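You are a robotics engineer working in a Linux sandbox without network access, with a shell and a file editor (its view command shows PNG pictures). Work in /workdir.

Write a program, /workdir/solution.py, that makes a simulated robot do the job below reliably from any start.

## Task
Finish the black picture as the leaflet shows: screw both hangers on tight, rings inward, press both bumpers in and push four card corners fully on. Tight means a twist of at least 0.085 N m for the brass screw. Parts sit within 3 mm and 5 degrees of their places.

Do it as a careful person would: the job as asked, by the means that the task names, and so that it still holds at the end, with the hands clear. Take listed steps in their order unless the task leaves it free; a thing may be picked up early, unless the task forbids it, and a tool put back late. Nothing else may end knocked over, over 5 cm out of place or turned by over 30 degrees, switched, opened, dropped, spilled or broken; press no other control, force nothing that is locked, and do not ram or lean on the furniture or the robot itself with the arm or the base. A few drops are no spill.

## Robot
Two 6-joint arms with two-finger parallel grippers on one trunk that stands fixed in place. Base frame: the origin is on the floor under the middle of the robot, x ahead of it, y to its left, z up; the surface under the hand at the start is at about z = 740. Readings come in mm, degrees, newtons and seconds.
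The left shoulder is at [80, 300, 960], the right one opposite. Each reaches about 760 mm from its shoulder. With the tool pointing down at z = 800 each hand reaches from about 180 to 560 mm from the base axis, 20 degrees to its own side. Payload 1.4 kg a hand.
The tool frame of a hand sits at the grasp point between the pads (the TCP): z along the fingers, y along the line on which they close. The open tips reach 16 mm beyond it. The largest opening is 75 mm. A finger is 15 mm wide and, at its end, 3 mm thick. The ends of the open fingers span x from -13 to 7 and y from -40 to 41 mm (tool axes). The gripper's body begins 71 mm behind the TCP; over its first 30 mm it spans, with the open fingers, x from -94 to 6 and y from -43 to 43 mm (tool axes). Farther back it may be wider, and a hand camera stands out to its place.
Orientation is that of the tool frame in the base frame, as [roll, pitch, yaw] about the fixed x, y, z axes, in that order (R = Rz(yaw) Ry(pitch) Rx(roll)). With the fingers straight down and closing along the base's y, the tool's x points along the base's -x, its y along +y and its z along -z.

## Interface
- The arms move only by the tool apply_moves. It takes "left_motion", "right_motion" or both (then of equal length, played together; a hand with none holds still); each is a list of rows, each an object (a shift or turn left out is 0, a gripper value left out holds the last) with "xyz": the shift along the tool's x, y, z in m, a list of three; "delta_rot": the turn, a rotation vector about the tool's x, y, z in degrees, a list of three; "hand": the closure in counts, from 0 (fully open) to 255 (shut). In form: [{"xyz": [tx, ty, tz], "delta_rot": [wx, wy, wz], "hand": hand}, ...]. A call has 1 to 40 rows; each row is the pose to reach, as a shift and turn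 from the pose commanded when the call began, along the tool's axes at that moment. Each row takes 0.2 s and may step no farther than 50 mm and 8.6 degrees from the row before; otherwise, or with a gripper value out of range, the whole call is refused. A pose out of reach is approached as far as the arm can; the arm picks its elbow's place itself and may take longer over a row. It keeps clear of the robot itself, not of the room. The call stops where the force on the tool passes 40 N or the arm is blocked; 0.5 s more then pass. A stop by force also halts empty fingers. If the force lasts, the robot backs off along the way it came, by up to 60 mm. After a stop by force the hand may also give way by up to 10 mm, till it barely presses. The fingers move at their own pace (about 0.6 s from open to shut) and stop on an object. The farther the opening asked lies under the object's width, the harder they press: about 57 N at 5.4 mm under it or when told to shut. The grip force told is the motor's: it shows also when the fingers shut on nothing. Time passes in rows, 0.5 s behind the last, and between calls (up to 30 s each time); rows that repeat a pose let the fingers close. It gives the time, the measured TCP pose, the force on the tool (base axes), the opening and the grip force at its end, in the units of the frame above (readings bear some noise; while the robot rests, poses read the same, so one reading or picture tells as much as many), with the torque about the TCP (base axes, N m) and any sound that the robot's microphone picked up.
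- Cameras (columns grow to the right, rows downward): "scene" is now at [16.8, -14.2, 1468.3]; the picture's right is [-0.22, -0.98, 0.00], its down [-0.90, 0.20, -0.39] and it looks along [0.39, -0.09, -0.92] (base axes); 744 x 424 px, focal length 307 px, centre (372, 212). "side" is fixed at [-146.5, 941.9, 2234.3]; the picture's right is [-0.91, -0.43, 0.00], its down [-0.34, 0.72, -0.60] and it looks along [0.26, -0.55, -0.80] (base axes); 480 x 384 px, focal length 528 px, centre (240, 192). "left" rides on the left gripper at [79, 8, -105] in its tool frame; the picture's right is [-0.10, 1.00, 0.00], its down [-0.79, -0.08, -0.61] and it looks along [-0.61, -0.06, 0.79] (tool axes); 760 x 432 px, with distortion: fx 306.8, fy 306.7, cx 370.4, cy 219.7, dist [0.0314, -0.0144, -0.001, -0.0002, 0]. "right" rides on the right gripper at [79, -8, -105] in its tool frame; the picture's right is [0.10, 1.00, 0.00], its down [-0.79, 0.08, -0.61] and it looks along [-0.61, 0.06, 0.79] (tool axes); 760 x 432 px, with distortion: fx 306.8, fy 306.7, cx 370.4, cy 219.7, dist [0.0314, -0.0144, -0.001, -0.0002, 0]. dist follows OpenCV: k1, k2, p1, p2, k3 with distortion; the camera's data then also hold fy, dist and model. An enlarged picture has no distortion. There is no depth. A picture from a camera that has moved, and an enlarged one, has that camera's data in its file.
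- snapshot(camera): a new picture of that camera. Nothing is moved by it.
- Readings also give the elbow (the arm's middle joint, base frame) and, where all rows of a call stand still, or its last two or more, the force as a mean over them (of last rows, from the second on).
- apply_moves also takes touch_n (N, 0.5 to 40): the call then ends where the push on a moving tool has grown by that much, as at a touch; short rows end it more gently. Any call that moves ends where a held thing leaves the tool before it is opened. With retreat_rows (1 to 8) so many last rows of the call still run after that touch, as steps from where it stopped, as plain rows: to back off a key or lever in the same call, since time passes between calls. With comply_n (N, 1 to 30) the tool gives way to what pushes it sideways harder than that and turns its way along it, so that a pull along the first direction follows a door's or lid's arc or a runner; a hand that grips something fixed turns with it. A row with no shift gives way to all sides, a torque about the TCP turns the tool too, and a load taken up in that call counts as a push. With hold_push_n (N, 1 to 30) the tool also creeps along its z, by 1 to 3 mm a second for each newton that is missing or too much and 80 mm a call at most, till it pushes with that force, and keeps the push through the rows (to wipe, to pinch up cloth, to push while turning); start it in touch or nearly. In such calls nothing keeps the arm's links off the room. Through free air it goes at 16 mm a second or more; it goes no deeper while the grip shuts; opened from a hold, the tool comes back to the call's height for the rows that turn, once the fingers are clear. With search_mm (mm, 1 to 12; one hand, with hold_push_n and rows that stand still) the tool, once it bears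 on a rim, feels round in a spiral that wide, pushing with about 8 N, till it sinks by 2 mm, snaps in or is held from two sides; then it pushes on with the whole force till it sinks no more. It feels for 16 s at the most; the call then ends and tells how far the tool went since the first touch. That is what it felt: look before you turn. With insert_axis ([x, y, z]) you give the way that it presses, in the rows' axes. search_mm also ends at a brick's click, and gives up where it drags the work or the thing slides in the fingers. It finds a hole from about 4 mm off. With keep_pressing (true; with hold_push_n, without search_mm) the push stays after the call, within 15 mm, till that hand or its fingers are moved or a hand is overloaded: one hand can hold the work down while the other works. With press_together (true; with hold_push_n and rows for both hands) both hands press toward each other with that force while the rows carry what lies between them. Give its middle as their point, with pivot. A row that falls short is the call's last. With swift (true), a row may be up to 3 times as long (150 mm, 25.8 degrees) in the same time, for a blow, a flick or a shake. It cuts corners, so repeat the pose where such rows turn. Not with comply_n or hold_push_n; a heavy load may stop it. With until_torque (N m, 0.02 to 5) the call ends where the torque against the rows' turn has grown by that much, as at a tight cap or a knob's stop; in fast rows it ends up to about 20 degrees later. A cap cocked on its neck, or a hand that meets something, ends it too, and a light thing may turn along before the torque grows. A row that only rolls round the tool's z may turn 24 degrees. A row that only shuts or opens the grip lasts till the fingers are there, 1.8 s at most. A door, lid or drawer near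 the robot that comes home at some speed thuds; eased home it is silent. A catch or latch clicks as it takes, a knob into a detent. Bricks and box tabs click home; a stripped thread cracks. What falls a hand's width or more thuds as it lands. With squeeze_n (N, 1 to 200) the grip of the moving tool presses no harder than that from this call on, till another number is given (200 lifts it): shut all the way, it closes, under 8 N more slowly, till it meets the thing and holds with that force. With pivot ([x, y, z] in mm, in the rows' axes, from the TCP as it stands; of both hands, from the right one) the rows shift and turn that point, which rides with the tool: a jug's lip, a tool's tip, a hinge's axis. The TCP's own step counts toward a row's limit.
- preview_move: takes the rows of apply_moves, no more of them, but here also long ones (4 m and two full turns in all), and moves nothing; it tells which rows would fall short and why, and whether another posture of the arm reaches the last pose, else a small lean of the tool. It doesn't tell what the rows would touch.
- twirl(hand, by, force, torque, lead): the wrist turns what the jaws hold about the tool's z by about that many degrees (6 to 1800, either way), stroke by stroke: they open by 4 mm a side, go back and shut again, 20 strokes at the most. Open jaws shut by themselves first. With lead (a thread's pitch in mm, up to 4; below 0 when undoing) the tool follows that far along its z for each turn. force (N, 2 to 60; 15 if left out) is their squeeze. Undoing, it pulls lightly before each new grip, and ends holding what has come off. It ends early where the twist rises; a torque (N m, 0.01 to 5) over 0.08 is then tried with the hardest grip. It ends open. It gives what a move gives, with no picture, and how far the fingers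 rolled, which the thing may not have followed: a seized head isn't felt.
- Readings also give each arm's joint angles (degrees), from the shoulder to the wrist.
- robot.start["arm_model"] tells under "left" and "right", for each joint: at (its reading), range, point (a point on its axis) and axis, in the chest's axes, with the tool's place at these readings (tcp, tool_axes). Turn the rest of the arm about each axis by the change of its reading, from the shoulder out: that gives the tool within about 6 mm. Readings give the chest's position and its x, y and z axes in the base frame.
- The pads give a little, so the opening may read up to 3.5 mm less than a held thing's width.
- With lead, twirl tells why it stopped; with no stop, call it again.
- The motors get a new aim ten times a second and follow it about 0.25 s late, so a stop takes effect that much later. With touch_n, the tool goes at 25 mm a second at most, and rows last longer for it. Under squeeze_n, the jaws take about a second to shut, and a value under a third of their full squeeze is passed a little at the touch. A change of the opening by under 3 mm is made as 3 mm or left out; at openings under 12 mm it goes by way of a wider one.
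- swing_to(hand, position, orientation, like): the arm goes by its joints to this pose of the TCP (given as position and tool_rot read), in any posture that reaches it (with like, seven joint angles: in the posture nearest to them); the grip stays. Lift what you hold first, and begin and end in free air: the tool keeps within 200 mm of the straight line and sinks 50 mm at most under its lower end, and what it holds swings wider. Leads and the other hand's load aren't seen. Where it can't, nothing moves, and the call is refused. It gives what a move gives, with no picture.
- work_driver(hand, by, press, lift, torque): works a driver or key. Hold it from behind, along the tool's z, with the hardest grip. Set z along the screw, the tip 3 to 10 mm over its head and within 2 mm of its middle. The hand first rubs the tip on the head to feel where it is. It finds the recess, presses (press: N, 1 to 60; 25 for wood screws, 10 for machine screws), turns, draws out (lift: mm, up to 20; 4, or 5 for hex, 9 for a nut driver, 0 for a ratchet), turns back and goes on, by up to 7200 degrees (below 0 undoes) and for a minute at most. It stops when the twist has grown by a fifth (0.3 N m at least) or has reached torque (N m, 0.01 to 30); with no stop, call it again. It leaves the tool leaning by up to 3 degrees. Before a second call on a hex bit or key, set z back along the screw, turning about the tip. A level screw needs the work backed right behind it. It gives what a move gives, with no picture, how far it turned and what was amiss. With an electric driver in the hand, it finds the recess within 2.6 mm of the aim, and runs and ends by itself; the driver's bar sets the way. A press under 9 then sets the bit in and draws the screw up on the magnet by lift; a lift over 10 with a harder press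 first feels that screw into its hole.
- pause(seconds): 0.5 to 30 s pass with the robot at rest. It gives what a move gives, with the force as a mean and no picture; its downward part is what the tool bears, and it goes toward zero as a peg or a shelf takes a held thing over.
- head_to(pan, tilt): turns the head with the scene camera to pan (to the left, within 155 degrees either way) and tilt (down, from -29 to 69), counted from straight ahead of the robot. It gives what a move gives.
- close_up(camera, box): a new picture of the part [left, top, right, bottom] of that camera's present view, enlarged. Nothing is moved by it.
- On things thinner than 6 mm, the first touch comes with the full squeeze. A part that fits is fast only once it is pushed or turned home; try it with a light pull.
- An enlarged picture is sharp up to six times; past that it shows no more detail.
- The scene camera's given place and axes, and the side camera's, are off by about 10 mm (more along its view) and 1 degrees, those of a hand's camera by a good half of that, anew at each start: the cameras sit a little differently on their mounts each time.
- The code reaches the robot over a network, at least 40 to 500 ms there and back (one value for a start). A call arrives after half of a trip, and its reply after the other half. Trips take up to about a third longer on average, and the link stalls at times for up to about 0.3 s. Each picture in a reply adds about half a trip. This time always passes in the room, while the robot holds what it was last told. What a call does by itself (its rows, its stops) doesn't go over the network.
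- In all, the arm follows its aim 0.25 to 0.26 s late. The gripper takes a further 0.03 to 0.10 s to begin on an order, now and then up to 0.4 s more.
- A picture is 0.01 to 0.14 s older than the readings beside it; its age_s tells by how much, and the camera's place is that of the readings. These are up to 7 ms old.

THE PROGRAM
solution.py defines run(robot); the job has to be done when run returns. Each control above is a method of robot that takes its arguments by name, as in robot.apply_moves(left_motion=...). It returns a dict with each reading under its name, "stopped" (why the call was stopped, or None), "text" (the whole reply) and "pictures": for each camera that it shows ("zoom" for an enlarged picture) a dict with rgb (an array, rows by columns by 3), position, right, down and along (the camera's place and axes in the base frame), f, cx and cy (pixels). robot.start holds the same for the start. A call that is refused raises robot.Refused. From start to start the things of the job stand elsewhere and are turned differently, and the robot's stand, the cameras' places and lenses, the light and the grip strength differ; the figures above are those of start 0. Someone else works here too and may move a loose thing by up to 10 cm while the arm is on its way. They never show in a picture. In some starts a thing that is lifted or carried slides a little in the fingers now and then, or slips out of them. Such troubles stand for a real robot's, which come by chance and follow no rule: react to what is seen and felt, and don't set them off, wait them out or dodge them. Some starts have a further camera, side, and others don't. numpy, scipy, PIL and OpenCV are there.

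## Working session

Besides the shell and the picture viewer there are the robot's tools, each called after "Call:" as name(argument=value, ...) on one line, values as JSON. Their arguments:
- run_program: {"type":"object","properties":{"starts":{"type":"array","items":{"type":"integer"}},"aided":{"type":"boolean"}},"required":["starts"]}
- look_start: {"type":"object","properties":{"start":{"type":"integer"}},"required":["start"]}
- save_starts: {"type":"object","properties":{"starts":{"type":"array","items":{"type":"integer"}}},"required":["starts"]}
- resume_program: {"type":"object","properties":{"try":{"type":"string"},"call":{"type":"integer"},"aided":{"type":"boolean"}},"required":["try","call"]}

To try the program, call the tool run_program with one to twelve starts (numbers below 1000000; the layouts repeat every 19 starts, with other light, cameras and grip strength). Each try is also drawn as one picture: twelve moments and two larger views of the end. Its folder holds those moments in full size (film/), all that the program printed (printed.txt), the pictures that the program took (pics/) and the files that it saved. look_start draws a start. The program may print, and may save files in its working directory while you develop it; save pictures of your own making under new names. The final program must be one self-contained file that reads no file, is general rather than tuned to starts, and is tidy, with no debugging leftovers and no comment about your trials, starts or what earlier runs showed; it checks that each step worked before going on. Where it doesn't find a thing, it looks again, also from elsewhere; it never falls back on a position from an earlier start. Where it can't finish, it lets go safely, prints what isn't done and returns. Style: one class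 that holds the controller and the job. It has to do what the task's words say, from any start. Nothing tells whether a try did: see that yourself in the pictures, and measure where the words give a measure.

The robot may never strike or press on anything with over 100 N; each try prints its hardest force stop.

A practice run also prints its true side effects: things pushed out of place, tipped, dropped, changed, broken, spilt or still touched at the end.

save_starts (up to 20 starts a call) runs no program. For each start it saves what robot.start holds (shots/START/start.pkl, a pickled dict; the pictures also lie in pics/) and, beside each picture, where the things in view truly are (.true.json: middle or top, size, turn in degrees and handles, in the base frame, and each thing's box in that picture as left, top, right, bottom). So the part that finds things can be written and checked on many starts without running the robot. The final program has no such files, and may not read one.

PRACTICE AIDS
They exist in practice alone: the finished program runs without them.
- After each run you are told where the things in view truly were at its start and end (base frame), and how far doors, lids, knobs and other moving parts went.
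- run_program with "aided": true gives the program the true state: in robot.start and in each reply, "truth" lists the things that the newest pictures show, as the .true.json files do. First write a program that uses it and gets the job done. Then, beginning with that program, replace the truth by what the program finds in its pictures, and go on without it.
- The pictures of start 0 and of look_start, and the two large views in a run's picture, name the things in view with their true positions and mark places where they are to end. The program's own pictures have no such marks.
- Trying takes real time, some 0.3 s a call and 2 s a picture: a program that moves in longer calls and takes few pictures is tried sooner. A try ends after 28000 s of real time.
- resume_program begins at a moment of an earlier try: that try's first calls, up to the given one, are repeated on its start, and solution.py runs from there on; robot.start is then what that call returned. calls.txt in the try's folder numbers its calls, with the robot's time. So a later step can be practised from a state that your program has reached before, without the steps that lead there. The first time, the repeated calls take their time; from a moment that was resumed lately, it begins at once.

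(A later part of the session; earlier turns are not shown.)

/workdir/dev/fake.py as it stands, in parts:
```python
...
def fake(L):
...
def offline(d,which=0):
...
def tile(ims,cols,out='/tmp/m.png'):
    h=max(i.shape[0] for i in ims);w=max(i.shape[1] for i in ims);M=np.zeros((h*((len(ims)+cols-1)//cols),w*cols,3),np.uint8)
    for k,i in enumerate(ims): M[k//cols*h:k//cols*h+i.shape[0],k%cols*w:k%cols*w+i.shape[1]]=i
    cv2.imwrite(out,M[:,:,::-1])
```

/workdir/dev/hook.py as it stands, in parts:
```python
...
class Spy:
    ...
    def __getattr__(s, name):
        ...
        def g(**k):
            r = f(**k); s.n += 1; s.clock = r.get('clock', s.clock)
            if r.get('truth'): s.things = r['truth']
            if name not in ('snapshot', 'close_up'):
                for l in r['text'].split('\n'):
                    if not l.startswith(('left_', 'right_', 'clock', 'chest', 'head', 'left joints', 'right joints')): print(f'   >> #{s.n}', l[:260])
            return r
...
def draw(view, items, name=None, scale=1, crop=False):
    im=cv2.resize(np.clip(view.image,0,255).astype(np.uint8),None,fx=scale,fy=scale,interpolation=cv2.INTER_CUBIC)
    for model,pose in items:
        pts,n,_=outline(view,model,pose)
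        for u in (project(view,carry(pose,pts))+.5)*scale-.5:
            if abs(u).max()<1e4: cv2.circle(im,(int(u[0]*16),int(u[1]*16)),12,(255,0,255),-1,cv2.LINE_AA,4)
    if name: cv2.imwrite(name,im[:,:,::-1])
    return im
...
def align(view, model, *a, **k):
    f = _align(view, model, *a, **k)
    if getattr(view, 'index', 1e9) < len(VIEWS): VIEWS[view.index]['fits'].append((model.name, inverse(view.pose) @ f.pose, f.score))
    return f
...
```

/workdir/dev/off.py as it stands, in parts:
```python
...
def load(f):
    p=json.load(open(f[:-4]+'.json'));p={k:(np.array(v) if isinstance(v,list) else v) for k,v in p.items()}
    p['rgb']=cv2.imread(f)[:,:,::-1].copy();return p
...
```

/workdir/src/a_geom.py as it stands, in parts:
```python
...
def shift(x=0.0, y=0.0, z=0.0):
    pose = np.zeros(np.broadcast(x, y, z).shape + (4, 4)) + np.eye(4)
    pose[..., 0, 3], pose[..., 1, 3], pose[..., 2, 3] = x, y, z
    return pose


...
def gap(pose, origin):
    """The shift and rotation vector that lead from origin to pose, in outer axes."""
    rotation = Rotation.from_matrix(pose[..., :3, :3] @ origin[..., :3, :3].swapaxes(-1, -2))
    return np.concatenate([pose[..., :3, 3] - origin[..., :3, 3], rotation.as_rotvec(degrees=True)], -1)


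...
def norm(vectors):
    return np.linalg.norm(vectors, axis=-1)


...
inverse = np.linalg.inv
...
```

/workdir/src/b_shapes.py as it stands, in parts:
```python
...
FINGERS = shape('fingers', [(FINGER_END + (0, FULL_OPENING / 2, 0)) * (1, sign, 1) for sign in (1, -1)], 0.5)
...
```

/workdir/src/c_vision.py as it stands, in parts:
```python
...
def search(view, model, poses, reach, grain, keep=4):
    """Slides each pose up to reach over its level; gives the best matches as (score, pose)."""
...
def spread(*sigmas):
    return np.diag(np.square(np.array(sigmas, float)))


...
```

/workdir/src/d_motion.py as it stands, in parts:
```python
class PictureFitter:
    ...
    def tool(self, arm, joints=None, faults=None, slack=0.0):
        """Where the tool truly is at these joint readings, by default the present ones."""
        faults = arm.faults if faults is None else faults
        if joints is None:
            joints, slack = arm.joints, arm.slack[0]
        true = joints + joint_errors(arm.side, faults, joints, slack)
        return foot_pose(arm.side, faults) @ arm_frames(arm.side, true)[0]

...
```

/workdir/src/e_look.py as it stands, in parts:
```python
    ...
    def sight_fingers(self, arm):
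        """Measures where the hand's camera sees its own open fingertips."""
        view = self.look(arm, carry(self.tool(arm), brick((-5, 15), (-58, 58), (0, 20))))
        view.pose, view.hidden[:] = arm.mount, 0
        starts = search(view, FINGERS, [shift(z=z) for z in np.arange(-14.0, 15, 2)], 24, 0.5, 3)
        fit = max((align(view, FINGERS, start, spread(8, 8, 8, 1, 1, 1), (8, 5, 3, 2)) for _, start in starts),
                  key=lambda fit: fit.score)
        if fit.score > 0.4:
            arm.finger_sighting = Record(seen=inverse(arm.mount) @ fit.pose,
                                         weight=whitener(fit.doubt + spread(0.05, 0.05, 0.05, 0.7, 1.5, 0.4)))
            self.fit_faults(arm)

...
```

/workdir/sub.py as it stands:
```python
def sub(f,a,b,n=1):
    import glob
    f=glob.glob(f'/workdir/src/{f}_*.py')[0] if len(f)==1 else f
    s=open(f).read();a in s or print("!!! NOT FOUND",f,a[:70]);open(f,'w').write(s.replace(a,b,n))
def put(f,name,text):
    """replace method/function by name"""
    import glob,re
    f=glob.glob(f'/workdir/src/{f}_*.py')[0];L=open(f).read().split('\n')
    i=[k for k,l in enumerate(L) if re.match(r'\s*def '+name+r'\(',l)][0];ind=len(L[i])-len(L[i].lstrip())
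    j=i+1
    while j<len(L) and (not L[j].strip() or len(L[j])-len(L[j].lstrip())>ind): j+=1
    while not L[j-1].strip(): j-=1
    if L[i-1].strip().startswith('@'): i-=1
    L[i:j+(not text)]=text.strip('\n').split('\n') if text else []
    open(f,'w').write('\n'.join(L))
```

```bash
cd /workdir; cat src/k_*.py src/l_*.py
```

```text
    # ------------------------------------------------------------ the steps of the job

    def offset(self, part):
        """The shift and turn of the part from its seat, in the picture's axes."""
        gaps = gap(inverse(self.picture) @ part.pose @ part.model.alike, part.seat)
        return gaps[norm(gaps[:, 3:]).argmin()] * (1, 1, 1, 1, 1, part.model.alike is not ROUND)

    def sits(self, part, distance, angle):
        return part.pose is not None and norm(self.offset(part)[:3]) < distance and norm(self.offset(part)[3:]) < angle

    def measure(self, arm, part, picture, reach=4, doubt=ON_LEVEL):
        """Places a part on the picture anew; picture is the picture's pose as this arm finds it."""
        fit = self.see_part(arm, part, picture @ inverse(self.picture) @ part.pose, reach, doubt)
        if fit.score < 0.45:
            self.lose(part)
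        part.pose = self.picture @ inverse(picture) @ fit.pose
        print('   OFFSET', part.name, self.offset(part)); true_offset(self, part)  # DEV

    def lay_hanger(self, hanger):
        move = self.bring(hanger, [hanger.seat])
        arm = move.arm
        self.hover(move)
        picture = self.see_picture(arm, hanger.seat[:2, 3])
        sight = (picture @ hanger.seat - self.tool(arm) @ self.camera(arm))[:3, 3]
        height = self.lower(arm, picture @ hanger.seat, 1.8, 0.8)
        picture = shift(*sight / sight[2] * np.clip(height, -1.5, 1.5) / 2) @ picture
        tool = shift(z=height / 2 - 0.2) @ self.tool_with(arm, picture @ hanger.seat)
        n = self.robot.n  # DEV
        error = self.settle(arm, tool, arm.grip[:3, 3], 0.4, (1, 1, 0.2))
        print('   slid', round(error, 2), self.robot.n - n); true_offset(self, hanger)  # DEV
        self.let_go(arm, self.picture @ hanger.seat)
        self.measure(arm, hanger, picture)

    def stir(self, arm, radius):
        """Takes the aim once round a small circle, so that a tip that bears on a rim slips in."""
        tool = self.tool(arm)
        ring = self.joints_for(arm, shift(*circle(radius, count=6).T) @ tool) - self.joints_for(arm, tool)
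        self.send(arm, arm.aim + np.vstack([ring, ring[0], np.zeros(6)]))

    def stand_screw(self, screw, hanger):
        """Stands the screw in its hole, through the hanger."""
        move = self.bring(screw, [screw.seat])
        arm = move.arm
        self.hover(move)
        picture, eyelet = self.see_picture(arm), inverse(self.picture) @ hanger.pose
        self.measure(arm, hanger, picture)
        drift = (hanger.pose - self.picture @ eyelet)[:3, 3]
        self.require(norm(drift) < 2.5, 'the hanger has moved')
        picture, hanger.pose = shift(*0.8 * drift) @ picture, shift(*-0.8 * drift) @ hanger.pose
        for _ in range(4):
            self.lower(arm, picture @ shift(*screw.seat[:2, 3] + 0.6 * self.offset(hanger)[:2], 1.5), 4.5, 0.4)
            true_offset(self, screw)  # DEV
            self.stir(arm, 1.5)
            self.see_held(arm)
            screw.pose = self.picture @ inverse(picture) @ self.tool(arm) @ arm.grip
            sight = unit((self.tool(arm) @ (arm.grip - self.camera(arm)))[:3, 3])
            miss = self.picture[:3, :3] @ self.offset(screw)[:3]
            print('   tried', miss, norm(np.cross(miss, sight))); true_offset(self, screw)  # DEV
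            if miss[2] < 1.8 and norm(np.cross(miss, sight)) < 1.3:
                break
            self.glide(arm, shift(z=12) @ self.tool(arm))
            self.measure(arm, hanger, picture)
        self.let_go(arm, self.picture @ screw.seat)
        self.measure(arm, hanger, picture)
        self.measure(arm, screw, picture, 4, spread(1, 1, 0.1, 4, 4, 1))

    def square_hanger(self, hanger):
        """Turns the hanger straight on its screw by pinching its ring where that should be."""
        move = self.best_moves(hanger, [self.picture @ hanger.seat], [0], [self.picture @ hanger.seat], RING_HOLDS)[0]
        self.require(move.merit > 0, "the hanger's ring is out of reach")
        arm, tool = move.arm, move.tools[0]
        print('square', hanger.name, arm.name, move.hold.width, move.hold.pitch, round(move.merit, 2), '#', self.robot.n, self.robot.clock)  # DEV
        self.approach(arm, [self.backed(tool, 25), self.backed(tool, 35)], 40)
        picture, before = self.see_picture(arm), hanger.pose
        self.measure(arm, hanger, picture)
        drift = (hanger.pose - before)[:3, 3]
        picture = shift(*0.7 * drift) @ picture
        turned = picture @ hanger.seat @ turn('z', self.offset(hanger)[5]) @ inverse(move.hold.grip)
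        tool = picture @ hanger.seat @ inverse(move.hold.grip)
        self.glide(arm, self.backed(turned, 22), self.backed(turned, 2), tool, opening=34)
        self.settle(arm, tool, (0, 0, 10), 0.4, (0.4, 1, 0.4))
        self.set_jaws(arm, 0, 8)
        true_offset(self, hanger)  # DEV
        self.set_jaws(arm, 34)
        self.glide(arm, self.backed(tool, 25), stride=16)
        hanger.pose = self.picture @ hanger.seat
        self.measure(arm, hanger, picture)

    def mount_hanger(self, screw):
        """Gets the hanger straight on its place with the screw standing in it."""
        hanger = screw.hanger
        for _ in range(6):
            if self.sits(screw, 2.5, 20) and self.sits(hanger, 2.5, 180):
                if self.sits(hanger, 2.5, 2.5):
                    return
                self.square_hanger(hanger)
            elif self.sits(hanger, 1.3, 15):
                self.stand_screw(screw, hanger)
            else:
                self.lay_hanger(hanger)
        self.require(False, 'the hanger does not stay in place')

    def tighten(self, screw):
        if not any(arm.held for arm in self.arms):
            self.mount_hanger(screw)
            self.take_driver()
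        self.drive(next(arm for arm in self.arms if arm.held), screw)

    def best_tool(self, tools, costs, ignore=()):
        """The arm and the index of the way, a row of tool poses, that suits shut fingers best."""
        eases = [self.ease(arm, tools.reshape(-1, 4, 4), 0, ignore).reshape(tools.shape[:2]).min(1) for arm in self.arms]
        side, index = np.unravel_index(np.argmax(np.array(eases) * (1 - costs)), np.shape(eases))
        self.require(eases[side][index] > 0, 'the fingers cannot get there')
        return self.arms[side], index

    def plug_bumper(self, bumper):
        """Puts the bumper's stem into its hole."""
        move = self.bring(bumper, [shift(z=2) @ bumper.seat])
        arm = move.arm
        self.hover(move)
        picture = self.see_picture(arm, bumper.seat[:2, 3])
        for miss in np.vstack([np.zeros((2, 3)), circle(1.8, count=5)]):
            if self.lower(arm, picture @ shift(*miss[:2], 6) @ bumper.seat, 5.5, 0.6) < -2:
                self.let_go(arm, self.picture @ shift(z=2) @ bumper.seat)
                return
            self.see_held(arm)
        self.require(False, "the bumper's stem does not go in")

    def fit_bumper(self, bumper):
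        """Plugs the bumper in and presses it with the fingertips till it snaps."""
        if not self.sits(bumper, 4.5, 20):
            self.plug_bumper(bumper)
        yaw, pitch = (grid.ravel() for grid in np.meshgrid(np.arange(0.0, 360, 15), np.arange(-30.0, 31, 6)))
        tip, top = np.array([0, 0, 15.0]), bumper.seat @ shift(z=15.6)
        stances = turn('z', yaw) @ DOWN @ turn('y', pitch) @ shift(*-tip)
        ways = self.picture @ top @ shift(z=np.array([0.0, 25])) @ stances[:, None]
        efforts = np.min([self.effort(arm, self.joints_for(arm, ways[:, 1])) for arm in self.arms], 0)
        arm, index = self.best_tool(ways, np.abs(pitch) / 60 + efforts / 1000, (bumper.name,))
        print('press', bumper.name, arm.name, yaw[index], pitch[index], '#', self.robot.n, self.robot.clock)  # DEV
        self.approach(arm, [ways[index, 1]], 0)
        picture = self.see_picture(arm)
        self.measure(arm, bumper, picture, 4, spread(1, 1, 1, 3, 3, 1))
        tool = picture @ top @ stances[index]
        self.glide(arm, shift(z=5) @ tool)
        self.settle(arm, shift(z=4) @ tool, tip, 0.9)
        heard = ''
        for force in (8, 16, 22, 27, 31):
            ran = self.push(arm, shift(z=1) @ tool, tip, (0, 0, -force), 4, 1)
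            heard += self.reply['text']
            where(self, arm, tool, tip, force); true_offset(self, bumper)  # DEV
            if 'snap' in heard or not ran:
                break
        self.push(arm, shift(z=2) @ tool, tip, (0, 0, 0))
        self.glide(arm, shift(z=25) @ tool)
        bumper.pose = self.picture @ bumper.seat
        self.measure(arm, bumper, picture, 4, spread(0.3, 0.3, 2, 2, 2, 1))
        self.require('snap' in heard or self.sits(bumper, 0.9, 5), 'the bumper did not snap in')

    def hang_corner(self, corner):
        """Slips the corner partly on: its upper lip first, then the lower one."""
        entries, costs = corner_entries()
        move = self.bring(corner, corner.seat @ entries, costs)
        arm, entry = move.arm, inverse(self.picture) @ move.poses[1]
        depth = carry(inverse(entry) @ corner.seat, (0, 0, CORNER_DEPTH))[2]

        def stage(picture, reach, height, tilt):
            pose = picture @ entry @ shift(0, 11.5 + height, depth - reach) @ turn('x', -tilt) @ shift(y=-11.5)
            return self.tool_for(CORNER, pose, arm.grip, move.tools[1])

        tilt = max((11, 8, 5, 2), key=lambda tilt: min(3, self.limit_margin(self.joints_for(arm, stage(self.picture, -6, 6, tilt)))))
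        self.approach(arm, [stage(self.picture, -10, 14, tilt), stage(self.picture, -6, 8, tilt), stage(self.picture, -6, 8, 0)])
        self.see_held(arm)
        picture = self.see_picture(arm)
        lip = carry(inverse(stage(picture, depth, 0, 0)) @ picture @ entry, (0, 11.5, 0))
        self.glide(arm, stage(picture, -4, 3, tilt), stage(picture, 0.25 * tilt, 2.5, tilt), stride=6)
        self.settle(arm, stage(picture, 0.3 * tilt, 2.5, tilt), lip, 0.9, (1, 1, 1))
        self.glide(arm, stage(picture, 0.3 * tilt, -2, tilt), stride=3, touching=True)
        self.glide(arm, stage(picture, 6, -2, tilt / 2), stage(picture, 11, -1.2, tilt / 5), stride=2, touching=True)
        where(self, arm, stage(picture, 11, -1.2, tilt / 5), lip, f'tilt {tilt} depth {depth:.0f}'); true_offset(self, corner)  # DEV
        self.glide(arm, stage(picture, depth, 0, 0), stride=3, touching=True)
        where(self, arm, stage(picture, depth, 0, 0), lip); true_offset(self, corner)  # DEV
        self.see_held(arm)
        hung = self.picture @ inverse(picture) @ self.tool(arm) @ arm.grip
        if carry(inverse(hung) @ self.picture @ corner.seat, (0, 0, CORNER_DEPTH))[2] < 11:
            self.glide(arm, stage(picture, -8, 0, 0), stage(picture, -8, 12, 0))
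            self.require(False, 'the corner does not go on')
        self.let_go(arm, hung)

    def push_corner(self, corner):
        """Pushes the corner home by its tip, with the back of a finger."""
        yaw, lean, pitch, side = (grid.ravel() for grid in np.meshgrid(
            np.arange(-36.0, 37, 12), (4.0, 15, 26), np.arange(-75.0, 76, 15), (1, -1)))
        pads = np.c_[np.zeros(len(side)), 2.3 * side, np.full(len(side), 12.5)]
        stances = (turn('y', yaw) @ turn('x', 90 + lean) @ turn('z', 90 + 90 * side) @ turn('y', pitch) @ shift(*-pads.T))
        home = corner.seat @ shift(*CORNER_TIP)

        def stops():
            start = carry(inverse(self.picture @ home) @ corner.pose, CORNER_TIP) * (1, 0, 1)
            return shift(*np.array([start + (0, 32, 8), start + (0, 0, 7), start * 0.5, (0, 0, 0)]).T)

        costs = np.abs(yaw) / 120 + np.abs(lean - 15) / 80 + np.abs(pitch) / 400 + 0.1 * corner.setbacks * self.random.random(len(yaw))
        ways = self.picture @ home @ stops() @ stances[:, None]
        arm, index = self.best_tool(shift(*(self.picture @ home)[:3, 2] * 3) @ ways, costs, (corner.name,))
        print('push', corner.name, arm.name, yaw[index], lean[index], pitch[index], '#', self.robot.n, self.robot.clock)  # DEV
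        self.approach(arm, [shift(z=15) @ ways[index, 0], ways[index, 0]], 0)
        picture = self.see_picture(arm)
        self.measure(arm, corner, picture, 10, spread(4, 4, 1, 2, 2, 8))
        way = picture @ home @ stops() @ stances[index]
        self.glide(arm, *way[:2])
        self.glide(arm, *way[2:], stride=3, touching=True)
        where(self, arm, way[-1], pads[index]); true_offset(self, corner)  # DEV
        for force in (2.5, 5):
            self.push(arm, way[-1], pads[index], -force * (picture @ home)[:3, 2], 3)
            where(self, arm, way[-1], pads[index], force); true_offset(self, corner)  # DEV
        self.glide(arm, picture @ home @ shift(z=8) @ stances[index], shift(z=15) @ way[0])
        corner.pose = self.picture @ corner.seat
        self.measure(arm, corner, self.see_picture(arm), 8, spread(4, 4, 0.3, 1, 1, 8))

    def fit_corner(self, corner):
        for _ in range(5):
            if self.sits(corner, 1.8, 3):
                return
            self.track_picture(5)
            if self.sits(corner, 38, 40) and abs(self.offset(corner)[2]) < 8:
                self.push_corner(corner)
            else:
                self.hang_corner(corner)
        self.require(False, 'the corner does not go home')

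    # ------------------------------------------------------------ the whole job

    def review(self, part):
        """Checks with the scene camera that the part is where it is taken to be, and places it anew."""
        model, middle = part.model, carry(part.pose, part.model.middle)
        view = self.mask_parts(self.mask_room(self.look_at(None, middle, model.radius + 10)), part)
        fit = self.refit(view, model, part.pose, 0.4 * model.radius, ON_LEVEL, np.arange(-30.0, 31, 6) * (model.alike is not ROUND))
        print('   review', part.name, gap(fit.pose, part.pose), round(fit.score, 2), round(fit.seen, 2), 'v', view.index)  # DEV
        if fit.seen > 0.5:
            part.pose, part.hint = fit.pose if fit.score > 0.5 else None, middle

    def recover(self):
        """After a step went wrong: puts down what is held, clears the view and finds things again."""
        for arm in self.arms:
            if arm.held and not self.holding(arm):
                arm.held.pose, arm.held.hint, arm.held, arm.weight = None, self.tool(arm)[:3, 3], None, 0.0
                self.set_jaws(arm, arm.hold.width + 12)
            if arm.held is self.driver:
                self.stow_driver(arm)
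            elif arm.held:
                self.approach(arm, [self.backed(arm.source, 25), self.backed(arm.source, 40)])
                self.glide(arm, shift(z=1) @ arm.source, stride=6, touching=True)
                self.let_go(arm, None)
        for arm in self.arms:
            if not self.park(arm):
                self.glide(arm, self.backed(self.tool(arm), 30))
                self.park(arm)
        self.track_picture(5) or self.track_picture(120)
        for part in self.parts:
            if part.pose is not None and not part.tight:
                self.review(part)
        lost = [part for part in self.parts if part.pose is None]
        for group in ([part for part in lost if (part.model is CORNER) == large] for large in (False, True)):
            if group:
                self.scan(group, by_hand=True)

    def attempt(self, step, part, tries=5):
        """Does the step, over again if it goes wrong. Tells whether it worked."""
        for _ in range(tries):
            try:
                if self.upset or part.pose is None:
                    self.recover()
                self.upset = False
                print('STEP', step.__name__, part.name, '#', self.robot.n, self.robot.clock)  # DEV
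                step(part)
                return True
            except (RuntimeError, self.robot.Refused) as trouble:
                print(f'{part.name}: {trouble}')
                print('TROUBLE'); checkpoint(self)  # DEV
                self.upset = True
                part.setbacks += 1
        return False

    def list_parts(self):
        """The parts that the leaflet asks for, each with its seat in the picture's axes."""
        seats = [(HANGER, shift(*hole) @ turn('z', -90 * np.sign(hole[1]))) for hole in SCREW_HOLES]
        seats += [(SCREW, shift(*hole, -1)) for hole in SCREW_HOLES] + [(BUMPER, shift(*hole, -6)) for hole in BUMPER_HOLES]
        seats += [(CORNER, corner_seat(quadrant)) for quadrant in sorted(QUADRANTS, reverse=True)]
        for model, seat in seats:
            row = ('upper ' if seat[0, 3] > 0 else 'lower ') * (model is CORNER)
            self.parts.append(Record(name=f'{row}{"left" if seat[1, 3] > 0 else "right"} {model.name}', model=model, seat=seat,
                                     pose=None, hint=self.boards[model is CORNER][:3, 3], setbacks=0, relays=0, tight=False))
        for hanger, screw in zip(self.parts[:2], self.parts[2:4]):
            screw.hanger = hanger
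        return self.parts[:2], self.parts[2:4], self.parts[4:6], self.parts[6:]

    def work(self):
        self.require(self.survey(), 'the picture, the boards and the driver are not all found')
        hangers, screws, bumpers, corners = self.list_parts()
        self.scan(hangers + screws + bumpers)
        self.scan(corners)
        for arm in self.arms[::-1]:
            self.require(self.calibrate(arm), f"the {arm.name} hand's camera does not find the picture")
        checkpoint(self)  # DEV
        screws, bumpers, corners = stages(self, screws, bumpers, corners)  # DEV
        for step, parts in ((self.mount_hanger, screws), (self.tighten, screws), (self.fit_bumper, bumpers), (self.fit_corner, corners)):
            for part in parts:
                self.attempt(step, part)
            self.upset = self.upset or any(arm.held for arm in self.arms)
        self.recover()
```

```bash
cd /workdir; cat dev/t40.py; cat dev/fake.py; cat show.py; ls runs | tail -8; ls runs/033_start17 | head -30
```

```text
exec(open('/workdir/dev/fake.py').read())
job,G=offline('033_start4');arm=job.arms[0];print(arm.faults,job.arms[1].faults)
for i in (16,19,23):
    view=G(i);view.pose,view.hidden[:]=arm.mount,0
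    for s,start in search(view,FINGERS,[shift(z=z) for z in np.arange(-30.0,31,1.5)],30,.5,3):
        f=align(view,FINGERS,start,spread(8,8,8,1,1,1),(8,5,3,2));print(i,round(s,2),start[:3,3],gap(f.pose,np.eye(4)),f.score)
import glob,json,pickle,time,sys
exec(''.join(open(f).read() for f in sorted(glob.glob('/workdir/src/[a-y]_*.py')))+open('/workdir/dev/hook.py').read())
def things(L): return list({(t['name'],tuple(t['centre'])):t for f in glob.glob(f'/workdir/shots/{L}/pics/*.true.json') for t in json.load(open(f))['things']}.values())
def fake(L):
    R=Record(start=pickle.load(open(f'/workdir/shots/{L}/start.pkl','rb')),n=0);job=PictureFitter(R);T={t['name']:t for t in things(L)}
    job.picture=shift(*FRAMES[L],824);self=job
    for a in job.arms: a.joints=a.aim=np.array([52.0*a.side,-22,112,84,0,-20*a.side]);a.calibrated=True
    self.set_box('table', shift(z=TABLE_Z), (0, -1500, -60), (1500, 1500, 0))
    self.set_box('picture', self.picture, (*-PICTURE_HALF, -PICTURE_THICKNESS), (*PICTURE_HALF, 0))
    self.set_box('cradle along', self.picture, (-139, -22, -84), (139, 22, -10))
    self.set_box('cradle across', self.picture, (-22, -114, -84), (22, 114, -10))
    d=T['electric cross screwdriver'];D=shift(*d['centre'][:2],757)@turn('z',d['yaw']+90)
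    job.driver=Record(name='driver',model=DRIVER,pose=D);B=D@shift(-85,30,-6);c=T.get('corner board') or dict(centre=np.mean([t['centre'] for t in things(L) if 'protector' in t['name']],0),yaw=T['corner protector']['yaw']+90);job.boards=[B,shift(*c['centre'][:2],751)@turn('z',c['yaw']+90)]
    for m,p in zip((PARTS_BOARD,CORNER_BOARD),job.boards): self.set_box(m.name,p,m.points.min(0),m.points.max(0))
    self.set_box('rack', self.boards[0], (-21, -94, 0), (9, 79, 7))
    self.set_box('fence', self.picture, (-600, -900, -200), (800, -590, 800))
    l=T.get('hanger leaflet');LP=shift(*l['centre'][:2],740)@turn('z',l['yaw']+90)@shift(-78) if l else job.picture@shift(240,0,-84)
    self.set_box('leaflet', LP @ LEAFLET_LEAN, (-4, -220, 0), (60, 220, 308))
    self.set_box('block', D@shift(z=-6), BLOCK.points.min(0), BLOCK.points.max(0))
    self.set_box('driver', D, (-26, -24, 60), (26, 24, 222))
    true_parts(job,L)
    return job
def loadpic(f):
    p=json.load(open(f[:-4]+'.json'));p['rgb']=cv2.imread(f)[:,:,::-1].copy();return p
def offline(d,which=0):
    S=sorted(glob.glob(f'/workdir/runs/{d}/state_*.pkl'),key=lambda f:int(f.split('_')[-1][:-4]))
    job=PictureFitter.__new__(PictureFitter);job.robot=Record(n=0,clock=0);job.__dict__.update(pickle.load(open(S[which] if which<=0 else f'/workdir/runs/{d}/state_{which}.pkl','rb')))
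    M={m.name:m for m in globals().values() if isinstance(m,Record) and hasattr(m,'pieces')}
    for p in job.parts+[job.driver]+getattr(job,'slots',[]):
        if hasattr(p,'model'): p.model=M[p.model.name]
    V=pickle.load(open(f'/workdir/runs/{d}/views.pkl','rb'))
    F=sorted(glob.glob(f"/workdir/runs/{d}/pics/*.png"),key=lambda f:int(f.split('/')[-1].split('_')[0]))[-len(V):]
    def get(i):
        v=view_of(loadpic(F[i]),V[i]['pose'].copy());v.info=V[i];T=V[i]['tool']
        if T is not None:
            hide(v,[carry(T,p) for p in [(FINGER+(0,V[i]['opening']/2,0))*(1,s,1) for s in (1,-1)]+[PALM]],2)
            a=[a for a in job.arms if a.name==V[i]['arm']][0];a.joints=job.joints_for(a,T)
        return v
    get.n=len(V);return job,get
def tile(ims,cols,out='/tmp/m.png'):
    h=max(i.shape[0] for i in ims);w=max(i.shape[1] for i in ims);M=np.zeros((h*((len(ims)+cols-1)//cols),w*cols,3),np.uint8)
    for k,i in enumerate(ims): M[k//cols*h:k//cols*h+i.shape[0],k%cols*w:k%cols*w+i.shape[1]]=i
    cv2.imwrite(out,M[:,:,::-1])
# show.py rundir cols scale idx... : views with their best fits drawn
exec(open('/workdir/dev/lib.py').read())
MODELS={m.name:m for m in globals().copy().values() if isinstance(m,Record) and hasattr(m,'pieces')}
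def render(d,i,scale,raw=False):
    V=pickle.load(open(d+'/views.pkl','rb'))[i]
    n=len(pickle.load(open(d+'/views.pkl','rb')));f=sorted(glob.glob(f"{d}/pics/*.png"),key=lambda f:int(f.split('/')[-1].split('_')[0]))[-n:][i]
    v=loadview(f);v.pose=np.eye(4);best={}
    for n,p,s in V['fits']:
        if n not in best or s>=best[n][1]: best[n]=(p,s)
    im=draw(v,[] if raw else [(MODELS[n],p) for n,(p,s) in best.items() if n in MODELS],scale)
    cv2.putText(im,f"{d.split('/')[-1]} v{i} #{V['call']} {V['by']} "+' '.join(f'{n}:{s:.2f}' for n,(p,s) in best.items()),(2,11),0,.4,(255,255,0),1,cv2.LINE_AA)
    return im
if __name__=='__main__':
    raw='raw' in sys.argv;A=[a for a in sys.argv if a!='raw']
    ims=[]
    for d in sorted(glob.glob('runs/'+A[1]),key=lambda s:(len(s),s)):
        for a in A[4:]:
            for i in (range(*map(int,a.split(':'))) if ':' in a else [int(a)]):
                try: ims.append(render(d,i,float(A[3]),raw))
                except (IndexError,FileNotFoundError): pass
    tile(ims,int(A[2]),'/tmp/m.png')
032_start25
032_start26
032_start28
032_start34
032_start35
032_start37
033_start17
033_start4
calls.txt
film
film.png
moves.pkl
out.txt
pics
printed.txt
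solution.py
state_225.pkl
state_291.pkl
state_350.pkl
state_38.pkl
state_403.pkl
state_419.pkl
state_455.pkl
state_469.pkl
state_494.pkl
state_551.pkl
state_582.pkl
state_649.pkl
state_681.pkl
state_712.pkl
state_737.pkl
state_805.pkl
state_835.pkl
state_851.pkl
views.pkl
```

```bash
cd /workdir; cat > dev/t41.py <<'E'
exec(open('/workdir/dev/fake.py').read())
ims=[]
job,G=offline('033_start4');arm=job.arms[0]
view=G(16);view.pose,view.hidden[:]=arm.mount,0
print(view.info['opening'],view.focal,view.centre,view.image.shape)
S=search(view,FINGERS,[shift(z=z) for z in np.arange(-30.0,31,1.5)],30,.5,3)
ims.append(draw(view,[(FINGERS,S[0][1])]))
job,G=offline('033_start17');arm=job.arms[0]
for i in range(G.n):
    if i<30 and G(i).info['by']=='sight_fingers' and G(i).info['arm']=='right':
        view=G(i);view.pose,view.hidden[:]=arm.mount,0;print(view.info['opening'],view.focal,view.centre)
        S=search(view,FINGERS,[shift(z=z) for z in np.arange(-30.0,31,1.5)],30,.5,3);print(S[0][0],S[0][1][:3,3])
        ims.append(draw(view,[(FINGERS,S[0][1])]))
tile(ims,1)
E
python3 dev/t41.py
```

```text
75.1 [785.2 785.2] [384. 283.] (434, 760, 3)
74.9 [812.1 812.1] [376.4 276.1]
0.6037030220031738 [-10.6  -1.8  13.5]
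```

View /tmp/m.png

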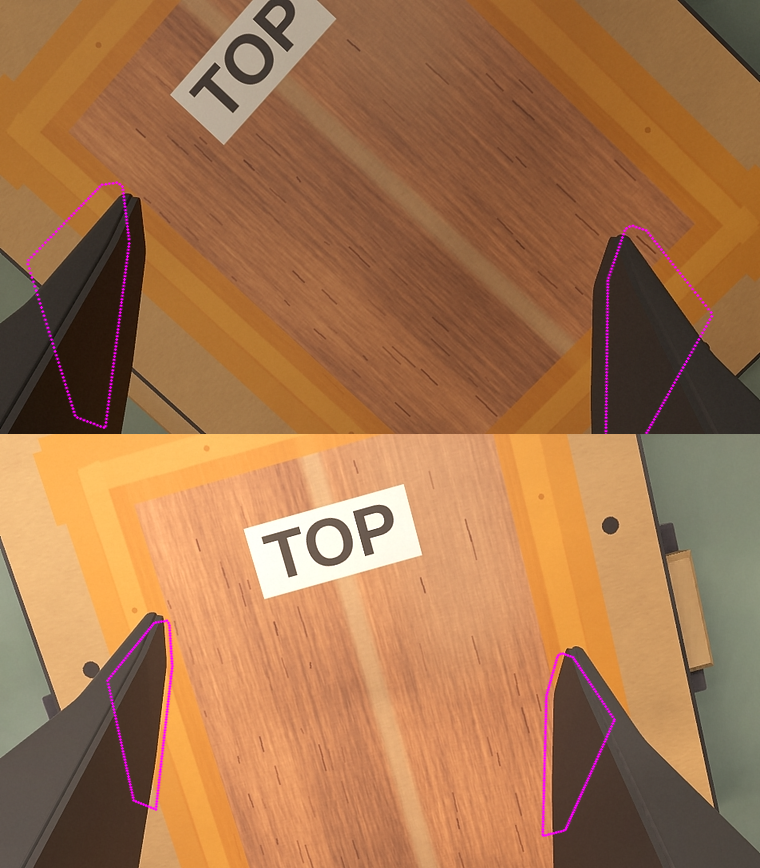

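```bash
cd /workdir; cat > /tmp/e.py <<'E'
exec(open('/workdir/sub.py').read())
sub('e','''        view.pose, view.hidden[:] = arm.mount, 0
        starts = search(view, FINGERS, [shift(z=z) for z in np.arange(-14.0, 15, 2)], 24, 0.5, 3)
        fit = max((align(view, FINGERS, start, spread(8, 8, 8, 1, 1, 1), (8, 5, 3, 2)) for _, start in starts),
''','''        view.pose, view.hidden[:] = np.eye(4), 0
        nominal = inverse(arm.mount)
        guesses = shift(*np.outer(nominal[:3, 3], np.arange(-0.15, 0.16, 0.012))) @ nominal
        starts = [arm.mount @ start for _, start in search(view, FINGERS, guesses, 24, 0.5, 3)]
        view.pose = arm.mount
        fit = max((align(view, FINGERS, start, spread(8, 8, 8, 1, 1, 1), (12, 8, 5, 3, 2)) for start in starts),
''')
sub('dev/hook.py',"if not l.startswith(('left_',","if 'stops so far' not in l and not l.startswith(('left_',")
sub('lg',"if not w or w[0] in ('==','TROUBLE'): continue","if not w or w[0] in ('==','TROUBLE') or 'stops so far' in l: continue")
E
python3 /tmp/e.py; cat > dev/t41.py <<'E'
exec(open('/workdir/dev/fake.py').read())
for d in sorted(glob.glob('runs/03[0-3]_*')):
    try: job,G=offline(d[5:])
    except Exception as e: continue
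    V=pickle.load(open(d+'/views.pkl','rb'))
    for i in [i for i,v in enumerate(V) if v['by']=='sight_fingers'][:3]:
        arm=job.arms[V[i]['arm']=='left'];job.look=lambda *a:G(i);job.fit_faults=lambda a:0;old=arm.finger_sighting;arm.finger_sighting=None
        job.sight_fingers(arm);n=arm.finger_sighting
        print(d,i,arm.name,n and gap(arm.mount@n.seen,np.eye(4)),n and old and norm(gap(n.seen,old.seen)).round(2))
E
python3 dev/t41.py; grep -n "STEP" runs/033_start17/out.txt
```

```text
runs/032_start25 11 right [-6.87 -2.28  7.8   0.58  0.59  0.23] None
runs/032_start35 11 right [ 1.24 -0.68 -0.32  0.05  0.52  0.11] None
runs/032_start37 11 right [-0.46 -1.98  0.7   0.16  1.03 -0.04] None
runs/033_start17 9 left [-0.78  6.52  0.09 -0.06  0.8  -0.13] 0.04
runs/033_start17 16 right [-6.29 -1.89  9.91 -0.07  0.32 -0.16] 0.0
runs/033_start4 9 left [-1.19 -4.1   4.13  0.42  0.67 -0.49] 0.08
runs/033_start4 16 right [  6.38  -1.8  -12.87  -0.04   1.17   0.12] None
runs/033_start4 19 right [  6.36  -1.89 -12.86  -0.07   1.14  -0.05] 0.2
22:STEP mount_hanger left screw # 38 86.7
68:STEP mount_hanger right screw # 119 200.0
133:STEP mount_hanger right screw # 237 376.4
174:STEP tighten left screw # 303 477.4
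208:STEP tighten right screw # 340 560.2
241:STEP tighten right screw # 378 612.3
274:STEP fit_bumper left bumper # 415 707.0
292:STEP fit_bumper left bumper # 431 731.5
339:STEP fit_bumper right bumper # 467 798.9
381:STEP fit_bumper right bumper # 489 821.4
422:STEP fit_corner upper left corner # 514 869.5
486:STEP fit_corner upper left corner # 567 963.0
535:STEP fit_corner upper right corner # 601 1006.8
608:STEP fit_corner upper right corner # 661 1107.5
649:STEP fit_corner lower left corner # 693 1161.2
691:STEP fit_corner lower left corner # 724 1208.6
730:STEP fit_corner lower right corner # 753 1251.3
815:STEP fit_corner lower right corner # 821 1362.2
```

```bash
cd /workdir; ./lg 033_start17 68 240 | cut -c1-170
```

```text
68:STEP mount_hanger right screw # 119 200.0
69:move right hanger right 21.6 -15.0 1.14 relay # 119 200.0
lowered 1.09 2 [-0.3 -0.5 0.4 -0.1 0.1 -0.1]
77:move right hanger right 21.6 -15.0 1.23 # 136 231.5
first right hanger [-5.4 7.6 13.1 -51.1 -29.7 -1.2] 0.63 v 47
79:move right hanger right 14.4 -70.0 1.23 relay # 138 238.2
lowered 0.55 1 [-0.5 0 -0.6 0.1 0 0]
87:move right hanger right 14.4 -70.0 1.25 relay # 157 268.3
lowered 0.55 1 [0.8 1.1 0.5 0.2 0 0]
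95:move right hanger right 14.4 -70.0 1.25 relay # 172 292.4
lowered 1.45 2 [-0.7 -1.1 -0.1 -0.3 0.3 0]
103:move right hanger right 14.4 -70.0 1.25 relay # 190 318.8
held [-2.6 0.3 0.3 0.4 -1 -1.4] 0.28 SLID 0.7 0.64 14.4 v 66
lowered 0.66 1 [-0.3 -0.3 -0.9 0.1 -0.1 -0.1]
111:move right hanger right 14.4 -70.0 1.25 relay # 210 348.0
lowered 0.33 1 [0.5 -0.3 -0.3 0.1 -0.2 -0.1]
right screw: the hanger does not come to lie as needed
133:STEP mount_hanger right screw # 237 376.4
134:move right hanger left 14.4 -15.0 0.44 relay # 237 376.4
lowered 1.35 4 [0.8 -0.8 0.5 -0.2 -0.1 -0.1]
142:move right hanger left 21.6 20.0 1.16 # 258 421.2
lowered 0.6 3 [1.1 -1.2 0.6 -0.1 0 0]
slid 0.36 4
TRUE [0.2 0.2 0.7] yaw 90.0 tilt 1
OFFSET right hanger [0.3 -1 0 0.1 -0.1 0.3]
TRUE [0.2 0.2 -0.3] yaw 90.0 tilt 0
157:move right screw right 9 -50.0 0.93 relay # 286 457.4
first right screw [10.7 3.2 0.4 -0.7 -0.3 -1.5] 0.61 v 97
see right screw [-8.5 -13.2 -0.2 0 0 0.2] 0.12 1.0 v 98
right screw: the screw is not where it was
174:STEP tighten left screw # 303 477.4
tip [4 -0.2 2.6] screw [-0.7 -0.4 -0.6] sight [0.5 0.2 -0.8] [0.7 0.8] v 112
tip [5.2 -0.1 0.2] screw [-2.1 0 -0.1] sight [0 -0.9 -0.4] [0.5 0.7] v 113
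tip [5.2 -0.1 0.3] screw [-2 -0.4 0.9] sight [0 -0.9 -0.4] [0.6 0.7] v 114
over err [0.4 0.3 2.5 0 -0.1 -0.1] F [0.9 1.8 -2.7] w 41.8 # 327
TRUTH brass screw [35 86 7] -67.0 0
TRUTH driver shaft [33 87 18] None None -0.0 [0 0 1]
9 err [-1.6 -2 -6.5 -0.3 0.3 -0.1] F [1 0.8 3.2] w 41.8 # 329
TRUTH driver shaft [35 86 13] None None -61.9 [0 0 1]
9 err [-1.5 -2 -7.3 -0.3 0.3 -0.1] F [2 2.1 4.6] w 41.8 # 330
TRUTH driver shaft [35 86 12] None None -172.3 [0 0 1]
9 err [-1.8 -2.1 -7.7 -0.4 0.4 -0.1] F [1.2 1.6 4.9] w 41.8 # 331
TRUTH driver shaft [35 86 12] None None -301.2 [0 0 1]
11 err [-2.9 -1.9 -11.2 -0.3 0.4 0.1] F [2 2.2 4] w 41.8 # 332
TRUTH driver shaft [34 86 9] None None -686.8 [0 0 1]
11 err [-2.8 -2.4 -12.6 -0.4 0.4 0] F [2 2.1 5] w 41.8 # 333
TRUTH driver shaft [34 86 7] None None -1043.7 [0 0 1]
11 err [-2.5 -2.3 -13.9 -0.3 0.4 0.1] F [1.9 2.5 5.3] w 41.8 # 334
TRUTH driver shaft [34 86 6] None None -1326.1 [0 0 1]
11 err [-2.7 -2.9 -15.7 -0.2 0.4 0.1] F [1 0.8 4.3] w 41.8 # 335
TRUTH driver shaft [34 86 5] None None -1641.7 [0 0 1]
11 err [-2.6 -2.6 -16.9 -0.3 0.4 0.1] F [1 2 5.5] w 41.8 # 336
TRUTH driver shaft [34 86 4] None None -1924.6 [0 0 1]
11 err [-2.9 -2.8 -17.9 -0.4 0.5 0.1] F [1.4 1.3 5.5] w 41.8 # 337
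TRUTH driver shaft [34 86 2] None None -2191.7 [0 0 1]
>> #338 heard: click
11 err [-2.3 -3.1 -18.1 -0.9 -0.1 1.8] F [0.4 0.7 7.8] w 41.8 # 338
TRUTH driver shaft [34 86 2] None None -2237.2 [0 0 1]
>> #340 heard: click
TRUTH strap hanger [34.4 72.7 32] -97.0 6
TRUTH strap hanger [33.8 -78.5 19] 83.0 6
TRUTH brass screw [35.2 82.9 19] -118.0 6
208:STEP tighten right screw # 340 560.2
tip [0 -0.1 0] screw [0 0.1 0] sight [0.4 -0.3 -0.8] [0 0.8] v 115
tip [0 0.3 -0.5] screw [0 -0.3 0.5] sight [0.6 -0.7 -0.4] [0 0.8] v 116
tip [0.3 0.2 0] screw [-0.3 -0.2 0] sight [0.6 -0.7 -0.4] [0 0.8] v 117
tip [0.4 0.6 -0.5] screw [-0.4 -0.6 0.5] sight [0.6 -0.7 -0.4] [0 0.8] v 118
right screw: the screw and the bit are not seen
stow err [1.2 0.3 56.9 -0.2 -0.4 0.2] F [1.4 -0.2 -1.8] w 41.8 # 358
truth electric cross screwdriver shaft [482 -312 862] None None -2263.4 [0 0 1]
stow err [1.8 0.4 1.1 -0.1 -0.2 0.1] F [-0.3 -0.1 -2.2] w 41.8 # 359
truth electric cross screwdriver shaft [483 -312 806] None None -2263.4 [0 0 1]
track [-3 -1.5 0 0 0 -0.7] 0.15 0.84 v 119
track [36.1 8.2 0 0 0 -27.3] 0.42 0.94 v 120
review left hanger [-0.1 4 0 0.1 0 -29.5] 0.37 0.78 v 121
review right hanger [-7.8 0.3 0 0 0 -29.1] 0.22 1.0 v 122
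```

```bash
cd /workdir; sed -n 337,343p runs/033_start17/calls.txt | cut -c1-420; grep -l "click" runs/0[0-3]*/out.txt | tr '\n' ' '; python3 - <<'E'
exec(open('/workdir/dev/fake.py').read())
job,G=offline('033_start17',350);arm=job.arms[0]
M=pickle.load(open('runs/033_start17/moves.pkl','rb'))
head=job.picture@shift(35.75,85.25,15)
for m in M:
    if 337<=m['call']<=341:
        f=lambda j:gap(job.tool(arm,j)@arm.grip,job.tool(arm,M0['j1'])@arm.grip)
        M0=[m for m in M if m['call']==338][0]
        print(m['call'],'aim0',f(m['a0']),'aims',[f(a)[:3].round(1).tolist() for a in m['aims'][:6]],'end',f(m['j1']))
E
```

```text
337 552.3 s apply_moves
338 554.9 s apply_moves
339 558.4 s apply_moves
340 560.2 s apply_moves
341 564.8 s apply_moves
342 570.0 s apply_moves
343 571.9 s apply_moves
runs/019_start0/out.txt runs/029_start0/out.txt runs/033_start17/out.txt 337 aim0 [-49.82 -60.13 -59.06 -10.12   9.3   -2.3 ] aims [[-49.9, -60.2, -60.2], [-49.9, -60.2, -60.2], [-49.9, -60.2, -60.2], [-49.9, -60.2, -60.2], [-49.9, -60.2, -60.2], [-49.9, -60.2, -60.2]] end [-0.67  0.28  0.2   0.47  0.65 -1.72]
338 aim0 [-49.89 -60.22 -60.24 -10.12   9.3   -2.3 ] aims [[-49.9, -60.3, -61.3], [-49.9, -60.3, -61.3], [-49.9, -60.3, -61.3], [-49.9, -60.3, -61.3], [-49.9, -60.3, -61.3], [-49.9, -60.3, -61.3]] end [0. 0. 0. 0. 0. 0.]
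339 aim0 [-49.94 -60.29 -61.3  -10.12   9.3   -2.3 ] aims [[-47.2, -57.0, -58.6], [-40.7, -49.2, -52.0], [-34.3, -41.5, -45.0], [-28.1, -33.9, -37.8], [-22.0, -26.5, -30.3], [-16.0, -19.3, -22.6]] end [ 4.68  1.24  4.65  0.49 -0.68 -0.61]
340 aim0 [18.89 23.34 32.98  5.15 -3.29 -1.8 ] aims [[22.6, 21.6, 43.1], [21.7, 21.6, 54.1], [20.5, 21.9, 65.0], [19.5, 21.1, 61.8], [19.5, 21.1, 61.8]] end [14.34 -3.41 26.56 -0.96 -1.61 -0.54]
341 aim0 [ -33.23 -513.42  -35.75  -30.27   16.79 -126.95] aims [[-41.9, -497.0, -28.9], [-59.3, -463.3, -12.3], [-79.6, -433.5, 3.4], [-102.3, -407.5, 18.1], [-126.8, -385.5, 31.7], [-152.6, -367.5, 44.2]] end [-396.88 -366.77   97.7   -32.49   40.05  -18.34]
```

```bash
cd /workdir; for r in 019 029; do grep -n -A7 "click" runs/${r}_start0/out.txt | grep -v "stops so far" | cut -c1-170 | head -24; echo; done; grep -n -A12 "click" runs/029_start0/solution.py | head -40; ls runs/033_start17/film; grep -i "picture\|cradle" runs/033_start17/printed.txt | head
```

```text
39:   >> #171 heard: click
41-   >> #171 stopped in row 17 (right hand): the arm was blocked; the commanded pose is now the measured one
42-   16 err [ -1.88  -2.73 -12.88  -1.18  -0.36   1.86] F [ 0.6 -0.4 -2. ] w 41.7 # 171
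43-   TRUTH brass screw [36. 84. -3.] 41.0 0   
44-   TRUTH  screwdriver [ 32.  85. 155.] -38.0 1   
45-   TRUTH driver shaft [35. 84. 52.] None None -2357.0 [-0.02, 0.01, 1.0] [36. 84.  2.]
46-[0.23, -0.21, 0.07] 228.9

63:   >> #220 heard: click
64-   14 err [ -2.39  -2.42 -15.21  -0.7    0.08   2.14] F [ 0.6  0.8 12.2] w 41.9 # 220
65-   TRUTH strap hanger [34. 58. 11.] -88.0 0   
66-   TRUTH strap hanger [ 35. -60.  11.] 88.0 60   
67-   TRUTH brass screw [35. 84. -3.] 64.0 0   
68-   TRUTH driver shaft [35. 84. 51.] None None -2242.4 [-0.01, 0.01, 1.0] [35. 84.  2.]
69-[-0.05, 0.03, 0.38] 293.0
70-   TRUTH driver shaft [35. 84. 51.] None None -2242.4 [-0.01, 0.01, 1.0] [35. 84.  2.]

00_0s.png
01_52s.png
02_104s.png
03_152s.png
04_211s.png
05_330s.png
06_465s.png
07_725s.png
08_860s.png
09_1007s.png
10_1242s.png
11_1418s.png
```

```bash
cd /workdir; sed -n 45,75p runs/029_start0/out.txt | cut -c1-150 | tail -14; sed -n 40,60p runs/019_start0/out.txt | cut -c1-150; cat runs/033_start17/printed.txt | head -20; ls runs | tr '\n' ' '
```

```text
   TRUTH brass screw [35. 84.  0.] -94.0 0   
   TRUTH driver shaft [35. 84. 55.] None None -1605.7 [0.0, 0.01, 1.0] [35. 84.  6.]
[0.16, -0.14, 0.03] 287.3
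   TRUTH driver shaft [35. 84. 52.] None None -2235.0 [0.01, 0.01, 1.0] [35. 84.  2.]
   >> #220 heard: click
   14 err [ -2.39  -2.42 -15.21  -0.7    0.08   2.14] F [ 0.6  0.8 12.2] w 41.9 # 220
   TRUTH strap hanger [34. 58. 11.] -88.0 0   
   TRUTH strap hanger [ 35. -60.  11.] 88.0 60   
   TRUTH brass screw [35. 84. -3.] 64.0 0   
   TRUTH driver shaft [35. 84. 51.] None None -2242.4 [-0.01, 0.01, 1.0] [35. 84.  2.]
[-0.05, 0.03, 0.38] 293.0
   TRUTH driver shaft [35. 84. 51.] None None -2242.4 [-0.01, 0.01, 1.0] [35. 84.  2.]
== checkpoint  call 222 t=297.1
wall 148.3056890964508 cpu 1.536322248 views 15
   >> #171 stops so far: 2
   >> #171 stopped in row 17 (right hand): the arm was blocked; the commanded pose is now the measured one
   16 err [ -1.88  -2.73 -12.88  -1.18  -0.36   1.86] F [ 0.6 -0.4 -2. ] w 41.7 # 171
   TRUTH brass screw [36. 84. -3.] 41.0 0   
   TRUTH  screwdriver [ 32.  85. 155.] -38.0 1   
   TRUTH driver shaft [35. 84. 52.] None None -2357.0 [-0.02, 0.01, 1.0] [36. 84.  2.]
[0.23, -0.21, 0.07] 228.9
== checkpoint  call 172 t=228.9
wall 77.38483810424805 cpu 0.802597907 views 10
002_start0 003_start0 004_start0 004_start18 004_start19 005_start0 006_start0 007_start0 007_start3 007_start5 007_start6 008_start0 008_start1 008_start2 008_start3 008_start4 008_start5 008_start6 008_start7 008_start8 008_start9 009_start1 010_start1 011_start1 012_start1 013_start0 013_start1 014_start0 015_start0 016_start0 017_start0 018_start0 019_start0 020_start0 021_start0 022_start0 023_start0 024_start0 025_start0 026_start0 027_start0 028_start0 029_start0 030_start0 031_start0 031_start21 032_start20 032_start22 032_start25 032_start26 032_start28 032_start34 032_start35 032_start37 033_start17 033_start4 
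```

View /workdir/runs/033_start17/film/07_725s.png

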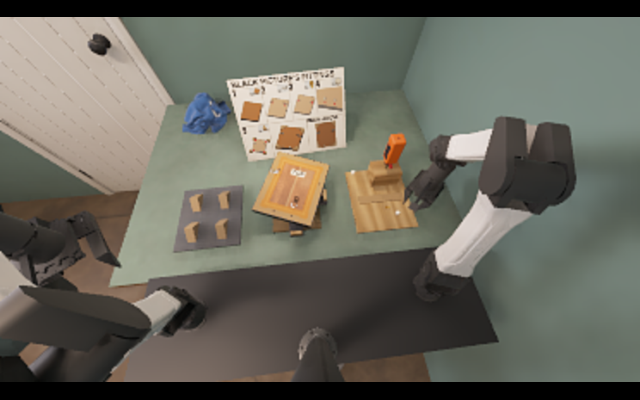

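```bash
cd /workdir; python3 show.py '033_start17' 2 0.7 97 98; ./lg 033_start17 157 173 all | cut -c1-120 | head -12
```

```text
157:move right screw right 9 -50.0 0.93 relay # 286 457.4
first right screw [10.7 3.2 0.4 -0.7 -0.3 -1.5] 0.61 v 97
see right screw [-8.5 -13.2 -0.2 0 0 0.2] 0.12 1.0 v 98
right screw: the screw is not where it was
track [0 0 0 0 0 0] 0.97 0.86 v 99
review left hanger [-0.1 0.3 0 0.1 0 0.7] 0.7 0.81 v 100
review right hanger [0.1 1 0 0 0 -0.7] 0.79 1.0 v 101
review left screw [-0.9 -0.5 0 0 0 0] 0.79 0.29 v 102
review left bumper [0 0 0 0 0 0.2] 0.82 1.0 v 103
review right bumper [0 0 0 0 0 0] 0.75 1.0 v 104
review upper left corner [0 0 0 0 0 0] 0.89 1.0 v 105
review upper right corner [0 0 0 0 0 0] 0.86 1.0 v 106
```

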